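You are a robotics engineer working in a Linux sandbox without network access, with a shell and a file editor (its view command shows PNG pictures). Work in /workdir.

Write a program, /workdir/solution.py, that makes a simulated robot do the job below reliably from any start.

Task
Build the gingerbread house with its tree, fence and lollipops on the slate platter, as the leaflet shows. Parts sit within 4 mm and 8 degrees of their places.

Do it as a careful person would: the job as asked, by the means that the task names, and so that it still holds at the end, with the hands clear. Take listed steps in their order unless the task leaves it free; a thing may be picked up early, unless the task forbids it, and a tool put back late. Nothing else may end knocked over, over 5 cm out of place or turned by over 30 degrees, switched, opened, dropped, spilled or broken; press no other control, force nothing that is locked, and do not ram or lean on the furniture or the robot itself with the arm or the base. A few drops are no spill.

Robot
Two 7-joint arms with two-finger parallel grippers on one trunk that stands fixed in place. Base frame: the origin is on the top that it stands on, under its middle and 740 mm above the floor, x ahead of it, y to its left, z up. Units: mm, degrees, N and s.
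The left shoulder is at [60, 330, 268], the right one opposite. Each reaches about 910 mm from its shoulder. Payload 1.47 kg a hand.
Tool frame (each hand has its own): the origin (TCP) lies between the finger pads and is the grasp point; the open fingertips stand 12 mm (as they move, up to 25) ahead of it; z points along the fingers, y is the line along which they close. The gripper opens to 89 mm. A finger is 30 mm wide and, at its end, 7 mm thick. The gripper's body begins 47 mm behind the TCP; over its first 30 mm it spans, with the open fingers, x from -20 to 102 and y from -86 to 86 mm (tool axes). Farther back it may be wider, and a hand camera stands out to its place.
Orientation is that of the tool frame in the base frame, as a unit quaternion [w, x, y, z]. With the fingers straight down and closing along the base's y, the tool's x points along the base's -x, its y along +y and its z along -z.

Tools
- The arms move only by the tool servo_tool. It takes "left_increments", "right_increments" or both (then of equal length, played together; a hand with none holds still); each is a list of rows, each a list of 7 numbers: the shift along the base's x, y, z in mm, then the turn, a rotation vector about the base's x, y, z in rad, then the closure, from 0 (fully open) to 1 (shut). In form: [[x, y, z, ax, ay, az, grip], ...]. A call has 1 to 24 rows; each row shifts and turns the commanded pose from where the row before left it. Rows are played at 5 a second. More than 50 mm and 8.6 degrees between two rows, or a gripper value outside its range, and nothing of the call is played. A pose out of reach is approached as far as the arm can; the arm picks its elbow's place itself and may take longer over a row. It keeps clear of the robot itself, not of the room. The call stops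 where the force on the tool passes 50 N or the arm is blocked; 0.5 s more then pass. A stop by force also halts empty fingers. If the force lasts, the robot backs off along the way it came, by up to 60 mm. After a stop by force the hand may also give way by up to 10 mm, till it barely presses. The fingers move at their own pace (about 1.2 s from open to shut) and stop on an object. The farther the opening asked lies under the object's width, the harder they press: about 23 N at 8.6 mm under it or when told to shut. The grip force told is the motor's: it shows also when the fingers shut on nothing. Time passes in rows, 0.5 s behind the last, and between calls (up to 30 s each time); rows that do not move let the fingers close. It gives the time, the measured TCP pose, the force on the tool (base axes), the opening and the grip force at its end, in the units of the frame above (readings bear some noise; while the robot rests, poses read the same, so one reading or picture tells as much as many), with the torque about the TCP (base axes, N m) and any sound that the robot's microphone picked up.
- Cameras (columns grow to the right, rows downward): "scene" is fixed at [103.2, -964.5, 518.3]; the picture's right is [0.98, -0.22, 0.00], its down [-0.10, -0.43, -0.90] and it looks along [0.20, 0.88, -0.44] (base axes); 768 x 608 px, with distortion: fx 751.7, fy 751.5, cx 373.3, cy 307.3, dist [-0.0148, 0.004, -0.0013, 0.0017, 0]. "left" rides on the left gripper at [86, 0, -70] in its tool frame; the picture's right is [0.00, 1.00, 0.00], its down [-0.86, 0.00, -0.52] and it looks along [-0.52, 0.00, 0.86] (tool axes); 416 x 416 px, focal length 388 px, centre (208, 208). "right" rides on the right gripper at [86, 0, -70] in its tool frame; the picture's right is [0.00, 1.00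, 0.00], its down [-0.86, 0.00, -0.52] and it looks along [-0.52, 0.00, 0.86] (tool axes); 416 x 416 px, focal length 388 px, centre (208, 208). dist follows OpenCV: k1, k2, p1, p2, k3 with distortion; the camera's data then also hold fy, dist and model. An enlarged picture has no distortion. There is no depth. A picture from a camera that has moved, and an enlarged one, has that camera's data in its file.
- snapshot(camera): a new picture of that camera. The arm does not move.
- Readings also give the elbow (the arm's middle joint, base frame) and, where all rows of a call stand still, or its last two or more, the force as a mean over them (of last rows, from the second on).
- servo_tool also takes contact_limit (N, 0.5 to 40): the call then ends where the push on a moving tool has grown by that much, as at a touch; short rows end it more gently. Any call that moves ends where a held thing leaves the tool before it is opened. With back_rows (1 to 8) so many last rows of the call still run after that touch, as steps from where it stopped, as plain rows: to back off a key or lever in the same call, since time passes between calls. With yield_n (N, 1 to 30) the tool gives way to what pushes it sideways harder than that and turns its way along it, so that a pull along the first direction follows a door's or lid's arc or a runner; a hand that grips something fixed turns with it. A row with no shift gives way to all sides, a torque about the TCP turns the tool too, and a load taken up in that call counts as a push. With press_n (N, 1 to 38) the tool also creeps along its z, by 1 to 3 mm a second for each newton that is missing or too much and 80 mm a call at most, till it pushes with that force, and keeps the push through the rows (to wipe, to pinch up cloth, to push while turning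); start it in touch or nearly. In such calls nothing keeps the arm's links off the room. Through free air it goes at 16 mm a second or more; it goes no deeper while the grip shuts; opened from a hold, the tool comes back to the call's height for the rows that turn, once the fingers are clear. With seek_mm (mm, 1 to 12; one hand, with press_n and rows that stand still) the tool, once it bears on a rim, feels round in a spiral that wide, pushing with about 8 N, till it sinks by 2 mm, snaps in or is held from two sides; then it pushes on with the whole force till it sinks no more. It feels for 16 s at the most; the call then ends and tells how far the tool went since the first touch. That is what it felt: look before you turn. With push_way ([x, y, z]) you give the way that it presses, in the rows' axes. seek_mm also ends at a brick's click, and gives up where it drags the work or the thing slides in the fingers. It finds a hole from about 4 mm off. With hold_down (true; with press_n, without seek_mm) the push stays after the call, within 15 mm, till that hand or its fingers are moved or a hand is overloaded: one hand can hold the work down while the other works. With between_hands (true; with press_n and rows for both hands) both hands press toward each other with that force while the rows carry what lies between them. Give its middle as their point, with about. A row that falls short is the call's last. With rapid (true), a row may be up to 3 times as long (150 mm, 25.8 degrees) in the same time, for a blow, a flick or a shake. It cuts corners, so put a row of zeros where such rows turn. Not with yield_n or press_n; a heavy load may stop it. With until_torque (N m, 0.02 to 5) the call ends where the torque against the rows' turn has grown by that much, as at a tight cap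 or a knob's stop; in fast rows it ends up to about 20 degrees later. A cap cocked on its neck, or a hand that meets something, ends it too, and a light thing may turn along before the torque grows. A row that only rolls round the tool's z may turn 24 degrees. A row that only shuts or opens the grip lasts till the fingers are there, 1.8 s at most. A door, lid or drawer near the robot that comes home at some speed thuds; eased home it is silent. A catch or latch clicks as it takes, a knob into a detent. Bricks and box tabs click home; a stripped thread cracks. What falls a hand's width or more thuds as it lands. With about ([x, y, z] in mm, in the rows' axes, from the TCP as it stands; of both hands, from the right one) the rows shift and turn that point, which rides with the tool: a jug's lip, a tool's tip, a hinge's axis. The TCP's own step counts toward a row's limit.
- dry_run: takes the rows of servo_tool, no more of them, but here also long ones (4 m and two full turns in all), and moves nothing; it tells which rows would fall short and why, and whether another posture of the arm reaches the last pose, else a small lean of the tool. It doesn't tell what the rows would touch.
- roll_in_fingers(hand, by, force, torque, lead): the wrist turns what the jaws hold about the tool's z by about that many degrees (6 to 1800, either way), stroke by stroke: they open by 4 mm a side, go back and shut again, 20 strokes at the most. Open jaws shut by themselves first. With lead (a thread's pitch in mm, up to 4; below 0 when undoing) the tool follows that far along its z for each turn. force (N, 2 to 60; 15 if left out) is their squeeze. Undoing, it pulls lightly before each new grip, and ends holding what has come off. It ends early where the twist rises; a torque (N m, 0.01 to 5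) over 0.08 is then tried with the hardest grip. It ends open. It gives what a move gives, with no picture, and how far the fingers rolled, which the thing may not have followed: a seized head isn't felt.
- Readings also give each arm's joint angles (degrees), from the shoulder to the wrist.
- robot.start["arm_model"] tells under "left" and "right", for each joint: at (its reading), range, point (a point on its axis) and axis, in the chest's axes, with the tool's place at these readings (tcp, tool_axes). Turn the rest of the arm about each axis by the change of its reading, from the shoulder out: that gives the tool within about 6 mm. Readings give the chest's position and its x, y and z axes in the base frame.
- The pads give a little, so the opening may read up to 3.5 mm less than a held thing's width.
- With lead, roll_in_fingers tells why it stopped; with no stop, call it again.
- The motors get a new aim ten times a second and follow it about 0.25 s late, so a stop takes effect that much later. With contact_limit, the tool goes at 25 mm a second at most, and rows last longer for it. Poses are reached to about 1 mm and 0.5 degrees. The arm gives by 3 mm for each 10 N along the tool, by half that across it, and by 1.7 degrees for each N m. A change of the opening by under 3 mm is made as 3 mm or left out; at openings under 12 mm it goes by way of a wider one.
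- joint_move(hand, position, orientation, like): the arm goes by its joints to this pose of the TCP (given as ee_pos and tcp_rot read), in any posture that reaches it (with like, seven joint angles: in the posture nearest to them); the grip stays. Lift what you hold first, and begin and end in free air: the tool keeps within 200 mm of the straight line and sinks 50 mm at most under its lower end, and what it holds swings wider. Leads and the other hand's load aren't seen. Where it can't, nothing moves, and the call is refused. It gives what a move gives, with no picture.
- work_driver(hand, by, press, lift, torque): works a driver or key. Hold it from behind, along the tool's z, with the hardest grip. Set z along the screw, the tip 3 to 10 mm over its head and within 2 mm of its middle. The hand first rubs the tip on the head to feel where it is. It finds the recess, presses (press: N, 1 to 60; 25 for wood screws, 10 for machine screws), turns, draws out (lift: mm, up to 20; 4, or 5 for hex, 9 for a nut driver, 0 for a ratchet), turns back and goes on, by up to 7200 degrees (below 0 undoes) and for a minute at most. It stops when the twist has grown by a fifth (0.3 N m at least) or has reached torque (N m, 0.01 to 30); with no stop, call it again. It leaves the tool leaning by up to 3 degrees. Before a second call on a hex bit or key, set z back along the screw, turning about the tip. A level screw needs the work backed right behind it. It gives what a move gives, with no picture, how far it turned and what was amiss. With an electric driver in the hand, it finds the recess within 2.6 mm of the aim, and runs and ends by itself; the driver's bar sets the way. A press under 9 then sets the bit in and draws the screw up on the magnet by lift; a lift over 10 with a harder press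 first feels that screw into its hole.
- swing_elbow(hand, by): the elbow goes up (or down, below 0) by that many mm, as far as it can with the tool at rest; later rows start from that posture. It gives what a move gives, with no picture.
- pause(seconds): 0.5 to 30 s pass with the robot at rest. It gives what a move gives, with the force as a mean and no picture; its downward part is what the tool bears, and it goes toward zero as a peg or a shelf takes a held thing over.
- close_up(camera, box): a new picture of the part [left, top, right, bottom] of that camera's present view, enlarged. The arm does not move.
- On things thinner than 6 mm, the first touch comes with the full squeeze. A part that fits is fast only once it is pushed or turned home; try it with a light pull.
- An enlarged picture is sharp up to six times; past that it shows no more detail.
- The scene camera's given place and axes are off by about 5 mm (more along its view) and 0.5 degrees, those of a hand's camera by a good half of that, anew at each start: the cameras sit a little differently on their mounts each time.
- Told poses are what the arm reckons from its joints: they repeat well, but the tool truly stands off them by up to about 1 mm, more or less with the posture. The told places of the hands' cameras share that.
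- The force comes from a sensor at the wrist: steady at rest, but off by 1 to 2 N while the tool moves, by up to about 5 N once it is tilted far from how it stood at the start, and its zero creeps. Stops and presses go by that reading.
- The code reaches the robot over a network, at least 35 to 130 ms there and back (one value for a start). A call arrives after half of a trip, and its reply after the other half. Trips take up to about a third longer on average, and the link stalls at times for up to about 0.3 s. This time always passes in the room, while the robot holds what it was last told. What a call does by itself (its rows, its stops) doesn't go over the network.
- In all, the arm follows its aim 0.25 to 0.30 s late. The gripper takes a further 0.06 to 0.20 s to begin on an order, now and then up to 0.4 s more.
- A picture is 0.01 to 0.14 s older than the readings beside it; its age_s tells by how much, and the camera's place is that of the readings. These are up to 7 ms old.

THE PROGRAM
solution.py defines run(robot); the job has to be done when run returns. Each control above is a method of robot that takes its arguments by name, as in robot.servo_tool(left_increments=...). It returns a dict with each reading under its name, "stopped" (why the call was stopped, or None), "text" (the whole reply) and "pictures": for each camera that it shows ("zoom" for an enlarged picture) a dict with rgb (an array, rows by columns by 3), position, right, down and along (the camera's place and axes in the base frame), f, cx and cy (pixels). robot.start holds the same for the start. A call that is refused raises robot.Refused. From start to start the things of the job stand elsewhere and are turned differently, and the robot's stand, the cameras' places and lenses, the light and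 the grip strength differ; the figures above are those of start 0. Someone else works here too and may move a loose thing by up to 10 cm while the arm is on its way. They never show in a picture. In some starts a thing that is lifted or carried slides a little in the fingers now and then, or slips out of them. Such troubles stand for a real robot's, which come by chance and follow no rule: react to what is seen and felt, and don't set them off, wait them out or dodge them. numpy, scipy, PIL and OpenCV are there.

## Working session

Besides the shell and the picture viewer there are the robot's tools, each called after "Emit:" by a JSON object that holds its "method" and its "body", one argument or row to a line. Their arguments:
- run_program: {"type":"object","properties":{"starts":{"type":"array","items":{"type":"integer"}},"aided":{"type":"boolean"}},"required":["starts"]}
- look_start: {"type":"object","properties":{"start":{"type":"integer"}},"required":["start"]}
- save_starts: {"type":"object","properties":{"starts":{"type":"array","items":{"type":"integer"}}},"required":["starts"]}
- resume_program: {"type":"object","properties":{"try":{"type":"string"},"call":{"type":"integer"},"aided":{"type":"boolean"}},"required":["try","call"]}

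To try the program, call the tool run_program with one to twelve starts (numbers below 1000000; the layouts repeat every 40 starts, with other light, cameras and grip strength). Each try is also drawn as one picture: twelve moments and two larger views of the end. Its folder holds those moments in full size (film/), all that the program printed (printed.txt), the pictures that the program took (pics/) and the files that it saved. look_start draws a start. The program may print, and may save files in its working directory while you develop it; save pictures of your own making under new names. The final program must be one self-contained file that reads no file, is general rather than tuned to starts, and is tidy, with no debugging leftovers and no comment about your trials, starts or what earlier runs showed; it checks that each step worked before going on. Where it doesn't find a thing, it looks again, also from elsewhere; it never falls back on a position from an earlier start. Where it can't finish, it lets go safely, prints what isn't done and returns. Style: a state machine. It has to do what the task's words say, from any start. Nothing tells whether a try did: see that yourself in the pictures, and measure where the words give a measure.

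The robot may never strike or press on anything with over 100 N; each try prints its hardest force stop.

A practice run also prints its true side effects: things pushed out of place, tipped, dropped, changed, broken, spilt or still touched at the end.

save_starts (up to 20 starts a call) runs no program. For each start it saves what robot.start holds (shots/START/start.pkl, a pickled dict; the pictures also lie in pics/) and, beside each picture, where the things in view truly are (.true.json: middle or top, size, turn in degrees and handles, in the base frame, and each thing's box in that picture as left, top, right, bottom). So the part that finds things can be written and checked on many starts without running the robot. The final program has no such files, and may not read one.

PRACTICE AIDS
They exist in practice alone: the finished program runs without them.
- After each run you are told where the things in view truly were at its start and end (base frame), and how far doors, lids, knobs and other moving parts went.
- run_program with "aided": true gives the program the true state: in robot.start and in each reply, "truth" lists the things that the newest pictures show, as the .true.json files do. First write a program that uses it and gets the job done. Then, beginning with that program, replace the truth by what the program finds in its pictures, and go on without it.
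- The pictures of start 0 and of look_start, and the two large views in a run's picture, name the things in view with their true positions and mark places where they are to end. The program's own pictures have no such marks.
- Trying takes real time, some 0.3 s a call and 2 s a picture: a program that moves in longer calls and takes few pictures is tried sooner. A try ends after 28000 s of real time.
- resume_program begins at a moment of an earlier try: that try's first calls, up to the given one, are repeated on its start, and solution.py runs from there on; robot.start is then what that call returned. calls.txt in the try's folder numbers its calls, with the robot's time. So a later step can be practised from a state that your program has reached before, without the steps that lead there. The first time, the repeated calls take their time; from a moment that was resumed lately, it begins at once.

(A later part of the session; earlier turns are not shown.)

```bash
cd /workdir/dev/src; cat 06_view.py 07_fit.py
```

```text
# ----------------------------------------------------------------------------- views

PICTURE_SIZE = 416
FOCAL_LENGTH = 388.0


def camera_pose(picture):
    axes = np.column_stack([picture["right"], picture["down"], picture["along"]])
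    return frame(Rotation.from_matrix(axes).as_matrix(), picture["position"])


def aiming(target, distance, azimuth, elevation):
    """The tool pose whose camera looks at a target, heading along azimuth and down by elevation."""
    looking_ahead = frame(np.column_stack([Y, Z, X]))
    camera = shift(*target) @ turn(Z, azimuth) @ turn(Y, elevation) @ shift(-distance) @ looking_ahead
    return camera @ inverse(CAMERA_MOUNT)


class View:
    """A picture, the pose of its camera and the parts of the robot that may hide things in it."""

    def __init__(self, picture, arm, arms):
        self.rgb = cv2.GaussianBlur(picture["rgb"].astype(np.float32), (0, 0), 0.5)
        self.f, self.centre = picture["f"], np.array([picture["cx"], picture["cy"]]) - 0.5
        self.shades = np.array(shades(self.rgb))
        self.table = np.median(self.shades[:, ::4, ::4], axis=(1, 2))
        self.arm = arm
        self.robot = np.vstack([a.volume(hand_spheres(a.opening)[FINGER_SPHERES:]) for a in arms])
        self.fingers = [finger for a in arms for finger in fingers(a.tool, a.opening)]
        self.told = camera_pose(picture)
        self.pose = self.told @ arm.correction

    def project(self, points):
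        p = apply(inverse(self.pose), points)
        return self.centre + self.f * p[..., :2] / np.maximum(p[..., 2:], 1.0)

    def colours(self, points):
        """The picture's colours at points, given in rows and columns."""
        return cv2.remap(self.rgb, self.project(points).astype(np.float32), None, cv2.INTER_LINEAR,
                         borderMode=cv2.BORDER_REPLICATE)

    def frames(self, pixels, border=3):
        return ((pixels > border) & (pixels < PICTURE_SIZE - 1 - border)).all(-1)


def strikes(origins, ways, lengths, things):
    """Which rays run into one of the things."""
    struck = np.zeros(len(origins), bool)
    for thing in things:
        p, d = apply(inverse(thing.pose), origins), ways @ thing.pose[:3, :3]
        ends = (np.array([thing.model.low, thing.model.high])[:, None] - p) / np.where(np.abs(d) < 1e-6, 1e-6, d)
        first, last = np.maximum(ends.min(0).max(1), 1.0), np.minimum(ends.max(0).min(1), lengths)
        rays = np.flatnonzero((first < last) & ~struck)
        if len(rays):
            t = np.linspace(first[rays], last[rays], min(int((last - first)[rays].max() / 2.5) + 3, 40))
            struck[rays] = (thing.model.distance(p[rays] + t[..., None] * d[rays]) < -0.45).any(0)
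    return struck


def hidden(eye, points, things, robot):
    """Which points the things or the robot's spheres hide from an eye."""
    ways, lengths = unit(eye - points), np.linalg.norm(eye - points, axis=1)
    robot = robot[np.linalg.norm(robot[:, :3] - eye, axis=1) > robot[:, 3] + 5]
    offsets = robot[:, :3] - points[:, None]
    along = np.clip(dot(offsets, ways[:, None]), 0, lengths[:, None])
    behind = (np.linalg.norm(offsets - along[..., None] * ways[:, None], axis=-1) < robot[:, 3]).any(1)
    return behind | strikes(points, ways, lengths, things)


def plan_view(arm, points, options, things, others, screens=()):
    """The posture for the best of the (cost, tool pose) options that shows the points, or None."""
    load, best = arm.load(), (np.inf, None)
    for cost, tool in sorted(options, key=lambda option: option[0]):
        if cost >= best[0]:
            break
        hand = place_spheres(tool, load)
        if room_gap(hand, things).min() < TRAVEL_MARGIN or sphere_gap(hand, others) < TRAVEL_MARGIN:
            continue
        eye = (tool @ CAMERA_MOUNT)[:3, 3]
        cost += 4 * hidden(eye, points, [*things, *screens], np.vstack([hand, others])).mean()
        postures = arm.postures(tool)[::3] if cost < best[0] else []
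        if len(postures):
            costs = cost + 0.3 * arm.awkwardness(postures) + np.abs(postures - arm.joints).sum(1) / 600
            postures, costs = postures[np.argsort(costs)[:30]], np.sort(costs)[:30]
            free = np.flatnonzero(arm_gap(arm, postures, load, things, others) > 10)
            if len(free) and costs[free[0]] < best[0] - 0.05 and plan_route(arm, postures[free[0]], things, others):
                best = costs[free[0]], postures[free[0]]
    return best


# ----------------------------------------------------------------------------- fitting models to views


def ramp(value, zero, one):
    return np.clip((value - zero) / (one - zero), 0, 1)


def shades(rgb):
    """Brightness, redness and yellowness of colours, as logarithms."""
    r, g, b = np.moveaxis(np.log(rgb + 6), -1, 0)
    return (r + g + b) / 3, r - g, g - b


def boundary(colour, inner, outer):
    """How well two shades, just inside and just outside an outline, suit a thing of this colour."""
    (light, red, yellow), (light_out, red_out, yellow_out) = inner, outer
    if colour == "biscuit":
        return ramp(red, 0.42, 0.62) * ramp(red - red_out, 0.08, 0.35)
    if colour == "candy":
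        return ramp(red, 0.65, 0.95) * ramp(red - red_out, 0.15, 0.5)
    if colour == "wood":
        return ramp(red, 0.12, 0.24) * ramp(red, 0.95, 0.75) * ramp(red + yellow - red_out - yellow_out, 0.03, 0.2)
    if colour == "gumdrop":
        return ramp(red, -0.15, -0.4) * ramp(red_out - red, 0.1, 0.4)
    if colour == "slate":
        return ramp(red + yellow, 0.35, 0.1) * ramp(light_out - light, 0.3, 0.8) * ramp(red_out + yellow_out, 0.0, 0.15)
    plain = ramp(np.abs(red) + np.abs(yellow), 0.55, 0.3)
    on_dark = plain * ramp(light - light_out, 0.15, 0.6)
    cooler = plain * ramp(red_out + yellow_out - red - yellow, 0.06, 0.22)
    on_wood = cooler * ramp(light - light_out, -1.1, -0.6)
    shaded = 0.5 * plain * ramp(light_out - light, 0.15, 0.4) * ramp(light_out - light, 2.0, 1.4)
    return {"icing": on_dark, "paper": on_wood, "white": np.max([on_dark, on_wood, shaded], axis=0)}[colour]


def outline(edges, pose, eye):
    """The points of a model's edges that lie on its outline from an eye, and their outward normals."""
    centres = apply(pose, edges[:, :3])
    across = np.cross(edges[:, 3:6] @ pose[:3, :3].T, unit(eye - centres))
    facing = dot(unit(across), edges[:, 6:9] @ pose[:3, :3].T)
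    sharp = np.linalg.norm(across, axis=1) > 0.25
    points, normals = [], []
    for sign in (-1, 1):
        keep = sharp & (sign * facing >= edges[:, 9] - 0.02)
        normals.append(sign * unit(across[keep]))
        points.append(centres[keep] + edges[keep, 10:] * normals[-1])
    return np.vstack(points), np.vstack(normals)


def open_outline(view, thing, colour, things):
    """The part of a thing's outline that a view shows against something of another colour."""
    eye = view.pose[:3, 3]
    points, normals = outline(thing.model.edges[colour], thing.pose, eye)
    keep = view.frames(view.project(points), 6)
    points, normals = points[keep], normals[keep]
    beside = points + 0.8 * normals
    keep = ~hidden(eye, beside, things + view.fingers, view.robot)
    if colour == "biscuit":
        biscuits = [t for t in things if colour in t.model.edges]
        keep &= ~strikes(beside + 0.7 * normals, unit(beside - eye), np.full(len(points), 500.0), biscuits)
    return points[keep], normals[keep]


def edge_offsets(view, colour, points, normals, reach):
    """How far out along its normal each outline point is really seen, and how surely."""
    pixel = np.median(np.linalg.norm(points - view.pose[:3, 3], axis=1)) / view.f
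    step = max(pixel / 2, 0.15)
    count = int(reach / step) + 5
    offsets = step * np.arange(-count, count + 1)
    line = view.colours(points[:, None] + offsets[:, None] * normals[:, None])
    inner, outer = (line[:, :-8] + line[:, 1:-7]) / 2, (line[:, 7:-1] + line[:, 8:]) / 2
    slope = np.maximum(dot(line[:, 5:-3] - line[:, 3:-5], unit(outer - inner)), 0)
    suits = boundary(colour, shades(inner), shades(outer))
    peaks = (slope[:, 1:-1] >= slope[:, :-2]) & (slope[:, 1:-1] > slope[:, 2:])
    nearness = np.exp(-0.5 * (offsets[5:-5] / reach) ** 2)
    merit = peaks * suits[:, 1:-1] * slope[:, 1:-1] ** 0.3 * nearness
    rows, best = np.arange(len(points)), merit.argmax(1) + 1
    before, at, after = (slope[rows, best + i] for i in (-1, 0, 1))
    fraction = np.clip(0.5 * (after - before) / np.maximum(2 * at - before - after, 1e-6), -0.5, 0.5)
    return offsets[best + 4] + step * fraction, suits[rows, best] * (merit.max(1) > 0), pixel


def displaced(pose, centre, axes, change):
    """A pose shifted along and turned about axes through a centre."""
    rotation = Rotation.from_rotvec(axes @ change[3:]).as_matrix()
    return frame(rotation @ pose[:3, :3], centre + rotation @ (pose[:3, 3] - centre) + axes @ change[:3])


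class Doubt:
    """How far a pose may be off, along and about axes through a centre (by default its origin)."""

    def __init__(self, shifts, turns, axes=np.eye(3), centre=None):
        self.axes, self.centre = axes, centre
        self.spread = np.concatenate([np.broadcast_to(shifts, 3), np.radians(np.broadcast_to(turns, 3))])

    def effect(self, points, normals, centre):
        return np.hstack([normals @ self.axes, np.cross(points - centre, normals) @ self.axes])


RESTING = Doubt((8, 8, 0.2), (0.1, 0.1, 6))
FREE = Doubt(8, 12)
ARM_PLAY = Doubt(0.6, 0.1)
NO_PLAY = Doubt(0.01, 0.01)
MOUNT_PLAY = Doubt(2.5, 0.35)


class Fit:
    """Moves the doubted things till their outlines meet the edges in the views.

    match: for each, the share of its open outline that met an edge; seen: that outline's point count;
    spread: what doubt is left about it. With calibrate, the cameras' mounts are corrected too.
    """

    def __init__(self, views, doubts, things, reach=6.0, play=ARM_PLAY, calibrate=False):
        self.views, self.doubts, self.play = views, doubts, play
        self.things = [*doubts, *(t for t in things if t not in doubts)]
        self.mounts = {view.arm: view.arm.correction for view in views}
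        self.anchors = {thing: (thing.pose, thing.pose[:3, 3] if doubt.centre is None else doubt.centre)
                        for thing, doubt in doubts.items()}
        unknowns = {**doubts, **dict.fromkeys(views, play),
                    **dict.fromkeys(self.mounts, MOUNT_PLAY if calibrate else NO_PLAY)}
        self.slots = {key: slice(6 * i, 6 * i + 6) for i, key in enumerate(unknowns)}
        self.prior = np.concatenate([doubt.spread for doubt in unknowns.values()]) ** -2.0
        self.change = np.zeros(len(self.prior))
        self.update()
        for span in (reach, reach, 0.6 * reach, 0.4 * reach, 1.5, 1.5):
            self.improve(max(span, 1.5))
        for view in views:
            if calibrate:
                view.arm.correction, view.arm.calibrated = self.mount(view.arm), True
            view.pose = view.told @ view.arm.correction

    def mount(self, arm):
        return self.mounts[arm] @ displaced(np.eye(4), np.zeros(3), np.eye(3), self.change[self.slots[arm]])

    def update(self):
        for thing, (pose, centre) in self.anchors.items():
            thing.pose = displaced(pose, centre, self.doubts[thing].axes, self.change[self.slots[thing]])
        for view in self.views:
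            pose = view.told @ self.mount(view.arm)
            view.pose = displaced(pose, pose[:3, 3], np.eye(3), self.change[self.slots[view]])

    def improve(self, reach):
        """One round: finds the edges near the outlines and solves for the changes, robustly."""
        found = [(np.zeros((0, len(self.prior))), *np.zeros((4, 0)))]
        for view, (number, thing) in itertools.product(self.views, enumerate(self.doubts)):
            for colour in thing.model.edges:
                points, normals = open_outline(view, thing, colour, self.things)
                if len(points):
                    offsets, sureness, pixel = edge_offsets(view, colour, points, normals, reach)
                    eye, effect = view.pose[:3, 3], np.zeros((len(points), len(self.prior)))
                    effect[:, self.slots[thing]] = self.doubts[thing].effect(points, normals, self.anchors[thing][1])
                    effect[:, self.slots[view]] = -self.play.effect(points, normals, eye)
                    effect[:, self.slots[view.arm]] = -Doubt(1, 1, view.pose[:3, :3]).effect(points, normals, eye)
                    found.append((effect, offsets, sureness, np.full(len(points), 0.35 + 0.4 * pixel),
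                                  np.full(len(points), number)))
        effect, offsets, sureness, noise, owner = map(np.concatenate, zip(*found))
        step = np.zeros(len(self.prior))
        for tolerance in np.array([1.0, 0.5, 0.3, 0.2]) * reach:
            misses = (offsets - effect @ step) / np.maximum(noise, tolerance)
            weighted = effect.T * (sureness / (1 + misses ** 2) ** 2 / (2 * noise) ** 2)
            information = weighted @ effect + np.diag(self.prior)
            step = np.linalg.solve(information, weighted @ offsets - self.prior * self.change)
        self.change += step
        self.update()
        met = (sureness > 0.2) & (np.abs(offsets - effect @ step) < 1.5 * noise)
        spread = np.sqrt(np.diag(np.linalg.inv(information)))
        self.seen = {thing: int((owner == i).sum()) for i, thing in enumerate(self.doubts)}
        self.match = {thing: met[owner == i].sum() / (self.seen[thing] + 3) for i, thing in enumerate(self.doubts)}
        self.spread = {thing: spread[self.slots[thing]] for thing in self.doubts}
```

```bash
cd /workdir/dev/src; cat 08_find.py 09_plan.py
```

```text
# ----------------------------------------------------------------------------- finding things

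TABLE = ((-20, -720), (680, 420))
FLAT = turn(X, 90)
LEAFLET_LEAN = 36.0
GOOD_MATCH = 0.5


class Pattern:
    """A thing in one stance, with what rides on it, to be sought at any spot and heading.

    members: (kind, pose) pairs, the thing first; mark: a point of it that shows the colour;
    width: how coarsely its outline is probed; circle: after how many degrees it repeats.
    """

    def __init__(self, members, colour, mark, width=3.0, circle=360, doubt=RESTING):
        self.members, self.colour, self.width, self.doubt = members, colour, width, doubt
        self.mark = np.array(mark, float)
        probes = {}
        for kind, pose in members:
            for shade, edges in MODELS[kind].edges.items():
                points, normals = outline(edges, pose, 1e5 * (pose[:3, 1] if shade == "biscuit" else Z))
                depth = 2.2 if shade == "white" else width
                pairs = np.stack([points - depth * normals, points + width * normals], axis=1)
                probes[shade] = [*probes.get(shade, []), *(pairs - self.mark * (X + Y))]
        self.probes = {shade: np.array(pairs)[np.linspace(0, len(pairs) - 1, 60).astype(int)]
                       for shade, pairs in probes.items() if shade != "icing"}
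        radius = max(np.linalg.norm(pairs[..., :2], axis=-1).max() for pairs in self.probes.values())
        self.headings = np.linspace(0, circle, int(np.radians(circle) * radius / (1.6 * width)), endpoint=False)

    def pose(self, spot, degrees):
        return shift(*spot) @ turn(Z, degrees) @ shift(*-self.mark[:2]) @ self.members[0][1]

    def settle(self, views, pose, known):
        """The match and the members, fitted from a first guess at the thing's pose."""
        things = [Thing(kind, pose @ inverse(self.members[0][1]) @ place) for kind, place in self.members]
        views = [view for view in views if view.frames(view.project(pose[:3, 3]), -120)]
        play = ARM_PLAY if all(view.arm.calibrated for view in views) else MOUNT_PLAY
        match = Fit(views, {things[0]: self.doubt}, known + things, 1.7 * self.width, play).match[things[0]]
        if len(things) > 1:
            for rider in things[1:]:
                rider.pose = things[0].pose @ inverse(pose) @ rider.pose
            fit = Fit(views, dict.fromkeys(things[1:], Doubt((1, 1, 0.2), 0.3)), known + things, 2.0, play)
            match = (match + np.mean(list(fit.match.values()))) / 2
        return match, things


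def shades_at(view, points):
    """The shades that a view shows at points, and which of the points it frames."""
    pixels = view.project(points)
    column, row = np.moveaxis(np.clip(pixels + 0.5, 0, PICTURE_SIZE - 1).astype(int), -1, 0)
    return view.shades[:, row, column], view.frames(pixels)


def marked_spots(views, pattern, region, known):
    """The spots of a grid that show the pattern's colour where no known thing accounts for it."""
    grid = np.mgrid[tuple(slice(low, high, pattern.width) for low, high in zip(*region))].reshape(2, -1).T
    points = np.column_stack([grid, np.full(len(grid), pattern.mark[2])])
    votes, chances = np.zeros((2, len(grid)))
    for view in views:
        shade, framed = shades_at(view, points)
        shown = framed & (boundary(pattern.colour, shade, view.table) > 0.3)
        marks, eye = np.flatnonzero(shown), view.pose[:3, 3]
        alike = [thing for thing in known if pattern.colour in thing.model.edges or thing.kind == "leaflet"]
        taken = strikes(np.tile(eye, (len(marks), 1)), unit(points[marks] - eye), np.full(len(marks), 2e3), alike)
        votes[marks[~taken]] += 1
        chances += framed
    return grid[(votes > 0) & (votes >= chances / 3)]


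def guesses(views, pattern, region, known, count):
    """The likeliest distinct (score, pose) guesses for a pattern."""
    spots = marked_spots(views, pattern, region, known)
    spot, turning = np.divmod(np.arange(len(spots) * len(pattern.headings)), len(pattern.headings))
    turns = spin(Z, np.radians(pattern.headings))
    for stride, kept in ((12, 20000), (5, 2500), (1, 2500)):
        scores = np.zeros(len(spot))
        for colour, pairs in pattern.probes.items():
            turned = np.einsum("hij,pkj->hpki", turns, pairs[::stride]).astype(np.float32)
            total, framed = np.zeros((2, len(spot)))
            for view in views:
                rows = np.flatnonzero(view.frames(view.project(np.insert(spots, 2, 0, axis=1)), -60)[spot])
                for part in np.array_split(rows, len(rows) // 20000 + 1):
                    shade, seen = shades_at(view, turned[turning[part]] + np.insert(spots[spot[part]], 2, 0, axis=1)[:, None, None])
                    inner, outer, seen = shade[..., 0], shade[..., 1], seen.all(-1)
                    total[part] += (seen * (boundary(colour, inner, outer) + boundary(colour, inner, view.table))).mean(1)
                    framed[part] += seen.mean(1)
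            scores += total / (2 * framed + 0.5) / len(pattern.probes)
        best = np.argsort(-scores)[:kept]
        spot, turning, scores = spot[best], turning[best], scores[best]
    found = []
    while len(spot) and len(found) < count:
        found.append((scores[0], pattern.pose(spots[spot[0]], pattern.headings[turning[0]])))
        apart = np.linalg.norm(spots[spot] - spots[spot[0]], axis=1) > 4 * pattern.width
        apart |= np.cos(np.radians(pattern.headings[turning] - pattern.headings[turning[0]])) < 0.95
        spot, turning, scores = spot[apart], turning[apart], scores[apart]
    return found


def find(views, patterns, known, region=TABLE, tries=4):
    """The things of the pattern that fits the views best, or None."""
    options = [(score, pattern, pose) for pattern in patterns
               for score, pose in guesses(views, pattern, region, known, tries)]
    options.sort(key=lambda option: -option[0])
    fitted = [pattern.settle(views, pose, known) for _, pattern, pose in options[:tries]]
    if DEBUG: print(*["%s %.2f %s %.2f |" % (t[0].kind, o[0], t[0].pose[:2, 3].round(), m) for o, (m, t) in zip(options, fitted)])
    return max([(GOOD_MATCH, None), *fitted], key=lambda result: result[0])[1]


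def platter_pattern():
    return Pattern([("platter", np.eye(4))], "slate", (0, -35, SLATE_TOP), 8.0)


def leaflet_pattern():
    return Pattern([("leaflet", turn(Y, LEAFLET_LEAN))], "paper", (7, 0, 10), 8.0)


def rack_pattern(kind, riders):
    return Pattern([(kind, np.eye(4)), *riders], "wood", (0, 0, RACK_FLOOR), 4.0)


def lying_pattern(kind, support=0.0):
    """A part as it lies on a level support of this height."""
    up = shift(z=support)
    if kind == "roof":
        return Pattern([(kind, up @ shift(z=3) @ FLAT)], "gumdrop", (0, 0, support + 14), circle=180)
    if kind == "candy stick":
        return Pattern([(kind, up @ shift(z=6) @ turn(Y, 90))], "candy", (8, 0, support + 10), 2.5)
    if kind == "lollipop":
        return Pattern([(kind, up @ shift(z=BALL_RADIUS) @ turn(Y, 80))], "candy", (0, 0, support + BALL_RADIUS),
                       2.5, doubt=Doubt((8, 8, 0.5), (4, 4, 10)))
    return Pattern([(kind, up @ shift(z=3) @ FLAT)], "biscuit", (15, -12, support + 6))


DEBUG = False
# ----------------------------------------------------------------------------- grasps

APPROACH = 70.0
STANDOFF = 15.0


class Grasp:
    """A pose of the shut tool in a part's frame, and the part's width between the fingers."""

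    def __init__(self, tool, width, cost=0.0, clearance=12.0):
        self.tool, self.width, self.cost = tool, width, cost
        self.opening = min(width + clearance, FULL_OPENING)


def pinch(tips, width):
    """The tool pose whose fingertips' middle has the given pose."""
    return tips @ shift(z=-tip_reach(width))


def grasps(thing):
    """The ways to take a part so that it can be put in its place."""
    flips = [np.eye(4), turn(Z, 180)]
    if thing.kind == "roof":
        return [Grasp(pinch(turn(Y, a) @ shift(y=4.5 + abs(lean) / 5) @ turn(X, 90) @ turn(Y, lean), 16), 16,
                      0.1 * (a % 90 > 0) + abs(lean) / 4, 16) for a in range(0, 360, 30) for lean in (0, -12, 12)]
    if thing.kind == "candy stick":
        return [Grasp(pinch(turn(Y, 90) @ shift(z=3.0) @ flip, 12), 12) for flip in flips]
    if thing.kind == "lollipop":
        found = []
        for lean, flip in itertools.product((0, 22, 30, 38, 46), flips):
            tips = turn(Y, 100 + lean) @ shift(lean / 4.6, 0, 6.0 - lean / 30)
            found.append(Grasp(pinch(tips @ flip, 19), 2 * BALL_RADIUS, (lean / 46) ** 2, 15))
        return found
    top = thing.model.high[2]
    return [Grasp(pinch(shift(z=top - depth) @ POINTING_DOWN @ flip, 6), 6, (22 - depth) / 12)
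            for depth in (22, 17, 14) for flip in flips]


def likenesses(kind):
    """The turns that leave a part as it is."""
    if kind == "roof":
        return [np.eye(4), turn(Y, 180)]
    if kind == "candy stick":
        return [np.eye(4), turn(X, 180)]
    return [turn(Z, a) for a in range(0, 360, 20 if kind == "lollipop" else 180)]


class Transfer:
    """One arm's plan to take a part and let it down along a way at a goal."""

    def __init__(self, arm, grasp, goal, way, height, pick_posture, place_posture):
        self.arm, self.grasp, self.goal, self.way, self.height = arm, grasp, goal, way, height
        self.pick_posture, self.place_posture = pick_posture, place_posture


def plan_pick(rig, arm, thing, grasp, things):
    tool = thing.pose @ grasp.tool
    return plan_reach(arm, [tool @ shift(z=-APPROACH), tool], grasp.opening, things, rig.other_volume(arm, True))


def plan_place(rig, arm, grasp, goal, way, height, things):
    tool = goal @ grasp.tool
    tools = [moved(tool, -(height + STANDOFF) * way), tool]
    return plan_reach(arm, tools, grasp.width + 8, things, rig.other_volume(arm, True))


def plan_transfer(rig, thing, options, goals, way, height, things):
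    """The cheapest Transfer of a thing, with one of the grasps, to one of the goals; or None."""
    rest = [t for t in things if t is not thing]
    best, limit = None, np.inf
    for grasp, arm in itertools.product(sorted(options, key=lambda g: g.cost), rig.arms.values()):
        leans = [(angle_between((goal @ grasp.tool)[:3, 2], -Z) / 50) ** 2 for goal in goals]
        if min(leans) > 2 or grasp.cost + min(leans) >= limit:
            continue
        pick = plan_pick(rig, arm, thing, grasp, things)
        for goal, lean in zip(goals, leans):
            if pick and lean <= 2 and grasp.cost + pick[0] + lean < limit:
                place = plan_place(rig, arm, grasp, goal, way, height, rest)
                if place and grasp.cost + pick[0] + lean + place[0] < limit:
                    best = Transfer(arm, grasp, goal, way, height, pick[1], place[1])
                    limit = grasp.cost + pick[0] + lean + place[0] - 0.05
                    best.cost = limit
    return best
```

```bash
cd /workdir/dev/x; cat truth.py viz.py common.py aided.py exp2.py
```

```text
KINDS={'slate platter':'platter','gingerbread side wall':'wall','gingerbread door gable':'door gable','gingerbread back gable':'back gable','gingerbread roof panel':'roof','striped candy stick':'candy stick','forked tree biscuit':'forked tree','pointed tree biscuit':'pointed tree','fence biscuit':'fence','orange lollipop':'lollipop','gingerbread leaflet':'leaflet','wall biscuit holder':'wall rack','garden biscuit holder':'garden rack'}
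def true_thing(t):
    k=KINDS.get(t['name'])
    if k is None: return None
    c=np.array(t['centre'],float); yaw=t['yaw']
    if k in('platter','wall rack','garden rack'): pose=shift(c[0],c[1],0)@turn(Z,yaw+90)
    elif k=='leaflet': pose=shift(c[0],c[1],0)@turn(Z,yaw+90)@shift(-96)@turn(Y,36)
    elif k=='roof': pose=shift(c[0],c[1],3)@turn(Z,yaw+90)@turn(X,90)
    elif k=='candy stick': pose=z_along(heading(yaw+90),c)
    elif k=='lollipop':
        h=heading(yaw-90); s=np.clip((9.5-c[2])/16.5,-.99,.99) if c[2]>7 else np.sin(np.radians(10))
        pose=z_along(h*np.sqrt(1-s*s)+s*Z,[*(c+16.5*h)[:2],9.5])
    else: pose=shift(c[0],c[1],round(t['foot_top_z'][0]))@turn(Z,yaw)
    th=Thing(k,pose); th.truth=t
    return th
def true_things(truths):
    T={}
    for tr in truths:
        for t in tr or []: T[(t['name'],tuple(t['centre']))]=t
    out=[x for x in map(true_thing,T.values()) if x is not None]
    return out
def fixtures():
    return [Thing('trunk',np.eye(4)),Thing('arm foot',shift(60,330,0)),Thing('arm foot',shift(60,-330,0))]
def way_of(kind,goal):
    return -goal[:3,1] if kind=='roof' else -Z
def restore(D,i):
    l=D['log'][i]
    class R: start=D['start']
    rig=Rig(R)
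    things=[]
    for k,p,pl in l.get('things',[]):
        t=Thing('wall rack' if k=='rack' else k,p); t.place=pl; things.append(t)
    for s,a in rig.arms.items():
        a.tool,a.joints,a.opening=l['tools'][s],l['joints'][s],l['openings'][s]
        if 'held' in l and l['held'][s][0] is not None: a.held,a.grip=things[l['held'][s][0]],l['held'][s][1]
    return rig,things,l
import pickle,time,glob,sys
np.set_printoptions(precision=2,suppress=True,linewidth=170)
def load(run): return pickle.load(open(f'/workdir/runs/{run}/log.pkl','rb'))
def mkview(D,i,rig):
    l=D['log'][i]
    for s,a in rig.arms.items(): a.tool,a.joints,a.opening,a.held=l['tools'][s],l['joints'][s],l['openings'][s],None
    arm=rig.arms[l['side']]
    v=View(l['picture'],arm,rig.arms.values()); v.name=l['name']; v.i=i
    return v
def mkrig(D):
    class R: start=D['start']
    return Rig(R)
def draw(view,show,things,scale=2,label=''):
    im=cv2.resize(np.clip(view.rgb,0,255).astype(np.uint8)[:,:,::-1],None,fx=scale,fy=scale,interpolation=cv2.INTER_CUBIC)
    for t in show:
        for c in t.model.edges:
            p,n=open_outline(view,t,c,things)
            if not len(p): continue
            o,s,px=edge_offsets(view,c,p,n,1.5)
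            for q,oo,ss in zip(view.project(p),o,s):
                col=(0,255,0) if ss>0.2 and abs(oo)<0.5+0.6*px else (0,200,255) if ss>0.2 else (255,0,255)
                cv2.circle(im,tuple(np.round(((q+0.5)*scale-0.5)*16).astype(int)),16,col,-1,cv2.LINE_AA,4)
    cv2.putText(im,label,(3,14),0,0.5,(255,255,0),1)
    return im
def sheet(ims,c,f='/workdir/dev/m1.png'):
    ims=list(ims)
    while len(ims)%c: ims.append(np.zeros_like(ims[0]))
    cv2.imwrite(f,np.vstack([np.hstack(ims[i:i+c]) for i in range(0,len(ims),c)]))
def err(a,b):
    d=inverse(a)@b
    return np.concatenate([d[:3,3],np.degrees(Rotation.from_matrix(d[:3,:3]).as_rotvec())])
import pickle, time
class Rec:
    def __init__(s,robot): s._r=robot; s.start=robot.start; s.Refused=robot.Refused; s.calls=[]
    def __getattr__(s,n):
        f=getattr(s._r,n)
        def g(**a):
            try: r=f(**a)
            except s.Refused as e: s.calls.append((n,a,str(e))); raise
            s.calls.append((n,a,{k:v for k,v in r.items() if k not in('pictures','truth')})); return r
        return g
class Dev:
    def __init__(s,robot):
        robot=Rec(robot); s.robot=robot; s.rig=Rig(robot); s.log=[]
        s.things=fixtures()+[Thing("leaflet",shift(420,-100,0)@turn(Y,36)),Thing("leaflet",shift(420,-400,0)@turn(Y,36))]
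    def save(s): pickle.dump(dict(start=s.robot.start,log=s.log,calls=s.robot.calls),open('log.pkl','wb'))
    def shoot(s,arm,name,box=None,rest=True):
        rig=s.rig
        if rest: rig.rest()
        r=s.robot.snapshot(camera=arm.side) if box is None else s.robot.close_up(camera=arm.side,box=box)
        p=list(r['pictures'].values())[0]
        s.log.append(dict(name=name,side=arm.side,picture=p,truth=r.get('truth'),tools={k:a.tool for k,a in rig.arms.items()},joints={k:a.joints for k,a in rig.arms.items()},openings={k:a.opening for k,a in rig.arms.items()},
            things=[(t.kind,t.pose.copy(),t.place) for t in s.things],held={k:(None if a.held is None else s.things.index(a.held),a.grip) for k,a in rig.arms.items()}))
        return r.get('truth') or []
    def free(s): return [t for t in s.things if all(t is not a.held for a in s.rig.arms.values())]
    def view(s,arm,target,points,opts,name,half=None):
        rig=s.rig
        c,q=plan_view(arm,points,opts,s.free(),rig.other_volume(arm),[a.held for a in rig.arms.values() if a.held is not None])
        if q is None: print('[no view]',end=''); return []
        rig.travel(arm,q,s.free())
        box=None
        if half:
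            d=np.linalg.norm((arm.tool@CAMERA_MOUNT)[:3,3]-target); h=int(np.clip(388*half/d,35,208)); box=[208-h,208-h,208+h,208+h]
        return s.shoot(arm,name,box)
    def survey(s):
        rig=s.rig
        for a in rig.arms.values(): rig.park(a,s.things)
        trs=[]
        for side,spots in (("left",[(200,110),(440,90)]),("right",[(200,-190),(440,-200),(440,-500),(210,-520)])):
            arm=rig.arms[side]
            for x,y in spots: trs.append(s.view(arm,None,np.array([[x,y,200.]]),[(0,aiming((x,y,0),490,0,90 if x<300 else 85))],'survey'))
            rig.park(arm,s.things)
        s.things[:]=fixtures()+true_things(trs)
        s.P=[t for t in s.things if t.kind=='platter'][0]
import pickle, time
def run(robot):
    rig=Rig(robot); log=[]
    try: work(robot,rig,log)
    finally: pickle.dump(dict(start=robot.start,log=log),open('log.pkl','wb'))
def work(robot,rig,log):
    things=fixtures()+[Thing("leaflet",shift(420,-100,0)@turn(Y,36)),Thing("leaflet",shift(420,-400,0)@turn(Y,36))]
    def shoot(arm,name,box=None,rest=True):
        if rest: rig.rest()
        r=robot.snapshot(camera=arm.side) if box is None else robot.close_up(camera=arm.side,box=box)
        p=list(r['pictures'].values())[0]
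        log.append(dict(name=name,side=arm.side,picture=p,truth=r.get('truth'),tools={s:a.tool for s,a in rig.arms.items()},joints={s:a.joints for s,a in rig.arms.items()},openings={s:a.opening for s,a in rig.arms.items()},
            things=[(t.kind,t.pose.copy(),t.place) for t in things],held={s:(None if a.held is None else things.index(a.held),a.grip) for s,a in rig.arms.items()}))
        return r.get('truth') or []
    def free(): return [t for t in things if all(t is not a.held for a in rig.arms.values())]
    def view(arm,target,points,opts,name,half=None):
        c,q=plan_view(arm,points,opts,free(),rig.other_volume(arm),[a.held for a in rig.arms.values() if a.held is not None])
        if q is None: print('[no view]',end=''); return []
        rig.travel(arm,q,free())
        box=None
        if half:
            d=np.linalg.norm((arm.tool@CAMERA_MOUNT)[:3,3]-target); h=int(min(208,388*half/d)); box=[208-h,208-h,208+h,208+h]
        return shoot(arm,name,box)
    def seen(tr,th,near=None):
        c=[x for x in map(true_thing,tr) if x is not None and x.kind==th.kind]
        ref=th.truth['centre'] if near is None else near
        others=[t for t in things if t.kind==th.kind and t is not th]
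        c=[x for x in c if not any(np.linalg.norm(np.subtract(x.truth['centre'],o.truth['centre']))<6 for o in others)]
        return min(c,key=lambda x:np.linalg.norm(np.subtract(x.truth['centre'],ref))) if c else None
    for a in rig.arms.values(): rig.park(a,things)
    trs=[]
    for side,spots in (("left",[(200,110),(440,90)]),("right",[(200,-190),(440,-200),(440,-500),(210,-520)])):
        arm=rig.arms[side]
        for x,y in spots: trs.append(view(arm,None,np.array([[x,y,200.]]),[(0,aiming((x,y,0),490,0,90 if x<300 else 85))],'survey'))
        rig.park(arm,things)
    things[:]=fixtures()+true_things(trs)
    P=[t for t in things if t.kind=='platter'][0]
    for arm in rig.arms.values():
        c=P.pose[:3,3]+10*Z
        for want in (-70,70):
            view(arm,c,c[None]+30*Z,[(abs(az-want)/60+abs(el-65)/40,aiming(c,290,az,el)) for az in range(-180,180,20) for el in (45,55,65,80)],'platter')
        rig.park(arm,things)
    done=set()
    for name,kind,pose,pre,h in STEPS:
      for attempt in range(2):
        c=[t for t in things if t.kind==kind and t.place is None]
        if not c: break
        th=min(c,key=lambda t:t.pose[0,3] if kind=='wall' else 0); G=P.pose@pose
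        way=way_of(kind,G); goals=[G@s for s in likenesses(kind)]
        p=plan_transfer(rig,th,grasps(th),goals,way,h,things)
        if p is None: print(name,'NO PLAN'); th.place='skip'; break
        arm=p.arm; obs=rig.other(arm); print(name,arm.side[0],end=' ')
        try:
            rig.park(obs,things)
            rig.travel(arm,p.pick_posture,things)
            if arm.opening<80: rig.jaws(arm,89)
            tr=shoot(arm,'approach '+name)
            s=seen(tr,th)
            for o in things:
                if hasattr(o,'truth') and o.place is None and o is not th:
                    so=seen(tr,o)
                    if so is not None and 3<np.linalg.norm(np.subtract(so.truth['centre'],o.truth['centre']))<120:
                        print('OTHER MOVED',o.kind,o.truth['centre'],so.truth['centre'],so.truth['yaw']-o.truth['yaw'],end=' '); o.pose,o.truth=so.pose,so.truth
            if s is None or np.linalg.norm(np.subtract(s.truth['centre'],th.truth['centre']))>3:
                if s is None:
                    c0=th.middle; s=seen(view(arm,c0,c0[None]+30*Z,[(abs(el-90)/40,aiming(c0,400,az,el)) for az in range(-180,180,30) for el in (60,75,90)],'moved '+name),th)
                print('MOVED',th.truth['centre'],s and s.truth['centre'],s and s.truth['yaw']-th.truth['yaw'])
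                if s is not None: th.pose,th.truth=s.pose,s.truth
                continue
            tool=th.pose@p.grasp.tool
            rig.jaws(arm,p.grasp.opening)
            rig.move(arm,[tool@shift(z=-30)])
            st=rig.glide(arm,[tool],4,contact_limit=5)
            if st: print('TOUCH %.1f'%gap(arm.tool,tool)[0],end=' ')
            rig.jaws(arm,0); print('w%.1f'%arm.opening,end=' ')
            if arm.opening<2.5:
                tr=shoot(arm,'missed '+name); s=seen(tr,th); print('MISSED',th.truth['centre'],s and s.truth['centre']); rig.jaws(arm,40); rig.move(arm,[tool@shift(z=-70)])
                if s is not None: th.pose,th.truth=s.pose,s.truth
                continue
            arm.held,arm.grip=th,inverse(arm.tool)@th.pose
            home=arm.tool.copy(); home_q=arm.joints.copy(); centre_in=apply(inverse(arm.tool),th.truth['centre'])
            phase='lift'; t0=time.time()
            lift=next((z for z in range(30,130,10) if room_gap(place_spheres(moved(home,z*Z),arm.load()),free()).min()>=20),60)
            rig.move(arm,[moved(home,lift*Z)],12); up_q=arm.joints.copy()
            phase='carry'
            rig.travel(arm,p.place_posture,free())
            hover=moved(p.goal@inverse(arm.grip),-h*way)
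            phase='hover'
            rig.move(arm,[hover],8)
            th.pose=arm.tool@arm.grip
            shoot(arm,'hover own '+name)
            pts=apply(th.pose,th.model.spheres()[:,:3]); mid=(th.middle+apply(p.goal,(th.model.low+th.model.high)/2))/2
            pts=np.vstack([pts,apply(P.pose,P.model.spheres()[::2,:3])+4*Z]); pts=pts[np.linalg.norm(pts-mid,axis=1)<100]
            opts=[(2*(1-abs(dot(heading(az),arm.tool[:3,1])))+abs(el-30)/40+d/400,aiming(mid,d,az,el)) for az in range(-180,180,20) for el in (20,30,45,60) for d in (240,320)]
            tr=view(obs,mid,pts,opts,'hover obs '+name,95)
            rig.rest(0.5)
            if arm.opening<2.5: raise Trouble('left at hover')
            s=seen(tr or log[-1]['truth'],th,apply(arm.tool,centre_in))
            d=np.zeros(3)
            if s is not None:
                d=np.array(s.truth['centre'])-apply(arm.tool,centre_in)
                if kind=='lollipop': d=np.array(s.truth['centre'])-apply(th.pose,(0,0,-16.5))
                if kind=='roof': d=np.zeros(3)
                print('slide',(d@arm.tool[:3,:3]).round(1),'tilt',s.truth['tilt'],'w%.1f'%arm.opening,end=' ')
            if not all(x in done for x in pre):
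                phase='back'; rig.park(obs,free()); rig.move(arm,[moved(hover,-15*way)]); rig.travel(arm,up_q,free()); rig.glide(arm,[home],3,contact_limit=4); rig.jaws(arm,p.grasp.opening); th.pose=arm.tool@arm.grip; arm.held=None
                rig.move(arm,[arm.tool@shift(z=-70)]); print('put back'); th.place='skip'; break
            if np.linalg.norm(d)>1.5: hover=moved(hover,-d); rig.move(arm,[hover],4)
            phase='insert'
            end=moved(hover,(h+(3 if kind!='lollipop' else 6))*way)
            st=rig.glide(arm,[end],1.3,contact_limit=4)
            print('depth %.1f'%(dot(arm.tool[:3,3]-hover[:3,3],way)-h),'F',arm.force.round(0),(st or '')[:12],end=' ')
            if arm.opening<2.5: raise Trouble('left at insert')
            rig.move(arm,[moved(arm.tool,-1.0*way)])
            shoot(obs,'seated obs '+name,rest=False)
            rig.jaws(arm,p.grasp.width+8); arm.held=None; th.pose=p.goal; th.place=name
            rig.move(arm,[arm.tool@shift(z=-70)],12)
            rig.jaws(arm,89)
            tr=shoot(arm,'placed '+name); s=seen(tr,th,th.middle)
            if s is not None:
                th.truth=s.truth; print('at',apply(inverse(P.pose),s.truth['centre']).round(1),'yaw',(s.truth['yaw']-P.truth['yaw'])%180,'tilt',s.truth['tilt'],end=' ')
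                if np.linalg.norm(np.array(s.truth['centre'])-th.middle)<8: done.add(name)
            print(); break
        except Trouble as e:
            if arm.held is None: print('TROUBLE',e); th.place='skip'; break
            at=arm.tool[:3,3].copy(); print('DROP in',phase,e,'tool from home',(at-home[:3,3]).round(),end=' ')
            if arm.opening>2.5: print('STILL HELD'); return
            arm.held=None; rig.rest(1.0); shoot(arm,'dropped '+name)
            rig.jaws(arm,89); rig.move(arm,[moved(arm.tool,60*Z)]); rig.park(obs,free())
            c0=np.array([at[0],at[1],10.]); s=None
            for want,wel in ((0,90),(60,50),(-60,50)):
                tr=view(arm,c0,c0[None]+30*Z,[(abs(az-want)/60+abs(el-wel)/20,aiming(c0,330,az,el)) for az in range(-180,180,30) for el in (50,60,75,90)],'lost '+name)
                s=seen(tr,th,c0) or s
            print('->',s and (s.truth['centre'],s.truth['size'],s.truth['yaw'],s.truth['tilt'],s.truth['foot_top_z']))
            if s is not None and (s.truth['tilt']<4 or kind=='lollipop'): th.pose,th.truth=s.pose,s.truth
            else:
                th.place='skip'; th.pose=shift(0,0,-300)
                if s is not None: th.truth=s.truth
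                break
    for a in rig.arms.values(): rig.park(a,things)
def run(robot):
    d=Dev(robot); rig=d.rig; d.survey(); P=d.P; things=d.things
    try:
      for n,(name,kind,pose,pre,h) in enumerate(STEPS[9:11]):
        th=[t for t in things if t.kind==kind and t.place is None][0]
        G=P.pose@pose
        p=plan_transfer(rig,th,grasps(th),[G@s for s in likenesses(kind)],-Z,h,things)
        if p is None: print('noplan'); th.place='x'; continue
        arm=p.arm; obs=rig.other(arm); rig.park(obs,things)
        rig.travel(arm,p.pick_posture,things); tr=d.shoot(arm,'approach')
        s=min([x for x in map(true_thing,tr) if x is not None and x.kind==kind],key=lambda x:gap(x.pose,th.pose)[0]); th.pose=s.pose
        print(s.truth)
        tool=th.pose@p.grasp.tool
        rig.jaws(arm,p.grasp.opening); rig.move(arm,[tool@shift(z=-30)]); rig.glide(arm,[tool],4,contact_limit=5)
        rig.jaws(arm,12); arm.held,arm.grip=th,inverse(arm.tool)@th.pose
        rig.move(arm,[moved(arm.tool,60*Z)],12); rig.travel(arm,p.place_posture,d.free())
        hover=moved(p.goal@inverse(arm.grip),h*Z); rig.move(arm,[hover],8); th.pose=arm.tool@arm.grip
        mid=G[:3,3]-15*Z
        opts=[(2*abs(dot(heading(az),arm.tool[:3,1]))+abs(el-20)/40+dd/400,aiming(mid,dd,az,el)) for az in range(-180,180,20) for el in (12,20,30,45,60) for dd in (240,320)]
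        def lol(tr): return min([t for t in tr if 'lolli' in t['name']],key=lambda t:np.linalg.norm(t['centre']-mid))
        def rep(n,tr):
            t=lol(tr); print(n,apply(inverse(G),t['centre']).round(1),t['tilt'],t['yaw'],t['foot_top_z'],arm.force.round(1),arm.tool[2,3].round(1))
        tr=d.view(obs,mid,mid[None]+np.array([[0,0,0],[0,0,-10],[0,0,15.]]),opts,'hover',45); rep('hover',tr)
        off=apply(inverse(moved(G,h*Z)),lol(tr)['centre'])+(0,0,16.5); off[2]=0
        hover=moved(hover,-G[:3,:3]@off); rig.move(arm,[hover],4)
        dd=np.linalg.norm((obs.tool@CAMERA_MOUNT)[:3,3]-mid); hh=int(388*45/dd); box=[208-hh,208-hh,208+hh,208+hh]
        st=rig.glide(arm,[moved(hover,-(h+6)*Z)],1.3,contact_limit=4); rep('touch',d.shoot(obs,'touch',box))
        if n==0:
            for lim in (10,12):
                st=rig.glide(arm,[moved(arm.tool,-12*Z)],1.0,contact_limit=lim); rep('push',d.shoot(obs,'push',box))
        rig.jaws(arm,30); arm.held=None; rep('open',d.shoot(obs,'open',box))
        rig.move(arm,[arm.tool@shift(z=-70)],12); th.pose=G; th.place=name
        rep('left',d.shoot(obs,'left',box)); rig.jaws(arm,89)
    finally: d.save()
```

```bash
cd /workdir/dev; cat t6.py t2.py showlog.py; ls ../runs ../runs/008_start0 | head -80
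```

```text
import lib
from lib import *
lib.DEBUG=True
for run in [f.split('/')[-2] for f in sorted(glob.glob('../runs/008_*/log.pkl'))]:
    D=load(run); rig=mkrig(D); L=D['log']
    T=fixtures()+true_things([l['truth'] for l in L]); V=[mkview(D,i,rig) for i in range(len(L))]
    P=[t for t in T if t.kind=='platter'][0]
    Fit(V,{P:RESTING},T,8,calibrate=True); known=fixtures()+[P]+[t for t in T if t.kind=='leaflet']
    for r,k in PACKING.items():
        import io,contextlib,re
        b=io.StringIO()
        with contextlib.redirect_stdout(b): f=find(V,[rack_pattern(r,list(zip(k,CHANNELS)))],known)
        print(re.findall(r'\] (\S+)',b.getvalue()),end=' ')
        if f is None: continue
        known+=f; x=[t for t in T if t.kind==r][0]
        print(err(x.pose,f[0].pose)[[0,1,5]],np.array([apply(inverse(x.pose),t.pose[:3,3])[0]-c[0,3] for t,c in zip(f[1:],CHANNELS)]).round(1),end=' ')
    print()
from lib import *
ims=[]
for run in sys.argv[2:]:
    D=load(run); rig=mkrig(D); L=D['log']
    idx=[i for i,l in enumerate(L) if l['name'] in('survey','platter')]
    things=fixtures()+true_things([L[i]['truth'] for i in idx])
    P=[t for t in things if t.kind=='platter'][0]
    f=Fit([mkview(D,i,rig) for i in idx],{P:RESTING},things,8,calibrate=True); P0=P.pose
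    for i,l in enumerate(L):
        if not l['name'].startswith('hover own') or not L[i+1]['name'].startswith('hover obs'): continue
        _,things,_=restore(D,i); side=l['side']; th=things[l['held'][side][0]]
        P=[t for t in things if t.kind=='platter'][0]; PT=P.pose; P.pose=P0
        for t in things:
            if t.place and t.place!='skip': t.pose=P0@inverse(PT)@t.pose
        V=[mkview(D,j,rig) for j in(i,i+1)]; tool=l['tools'][side]; old=th.pose
        t0=time.time(); f=Fit(V,{th:Doubt((3,1,4),(2,5,2),tool[:3,:3]),P:Doubt((1.5,1.5,.2),(.1,.1,.5))},things,6); f.update()
        tr=[t for t in L[i+1]['truth'] or l['truth'] if KINDS.get(t['name'])==th.kind]
        c=min((np.array(t['centre']) for t in tr),key=lambda c:np.linalg.norm(c-th.middle)) if tr else np.zeros(3)
        print('%-16s'%l['name'][10:],'d',(th.middle-apply(old,(th.model.low+th.model.high)/2))@tool[:3,:3],np.degrees(rotation_vector(old,th.pose))@tool[:3,:3],'vs truth',th.middle-c,'m %.2f %d %.2f'%(f.match[th],f.seen[th],f.match[P]),'P',err(P0,P.pose)[[0,1,5]])
        if __import__('re').search(sys.argv[1],l['name']): ims+=[draw(v,[th,P],things,1.5 if 0 else 1,l['name'][10:]) for v in V]
if ims: sheet(ims,4)
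import sys,pickle,cv2,numpy as np,re
ims=[]
name=sys.argv[1]
for f in sys.argv[3:]:
    L=pickle.load(open(f'/workdir/runs/{f}/log.pkl','rb'))['log']
    for i,l in enumerate(L):
        if re.search(name,l['name']):
            im=l['picture']['rgb'][:,:,::-1].copy()
            cv2.putText(im,f"{f[-7:]} {i} {l['name']}",(3,14),0,0.45,(255,255,0),1); ims.append(im)
c=int(sys.argv[2])
while len(ims)%c: ims.append(np.zeros_like(ims[0]))
cv2.imwrite('/workdir/dev/m1.png',np.vstack([np.hstack(ims[i:i+c]) for i in range(0,len(ims),c)]))
print(len(ims))
../runs:
002_start1
004_start0
005_start0
006_start0
007_start0
008_start0
008_start1
008_start10
008_start12
008_start13
008_start14
008_start18
008_start2
008_start26
008_start29
008_start3
008_start8
009_start0
009_start3
010_start0
010_start1
010_start10
010_start12
010_start2
010_start3
010_start4
010_start5
011_start0
011_start3
011_start5
011_start6
012_start10
013_start10
014_start10
015_start10
016_start10

../runs/008_start0:
calls.txt
film
film.png
log.pkl
pics
printed.txt
solution.py
```

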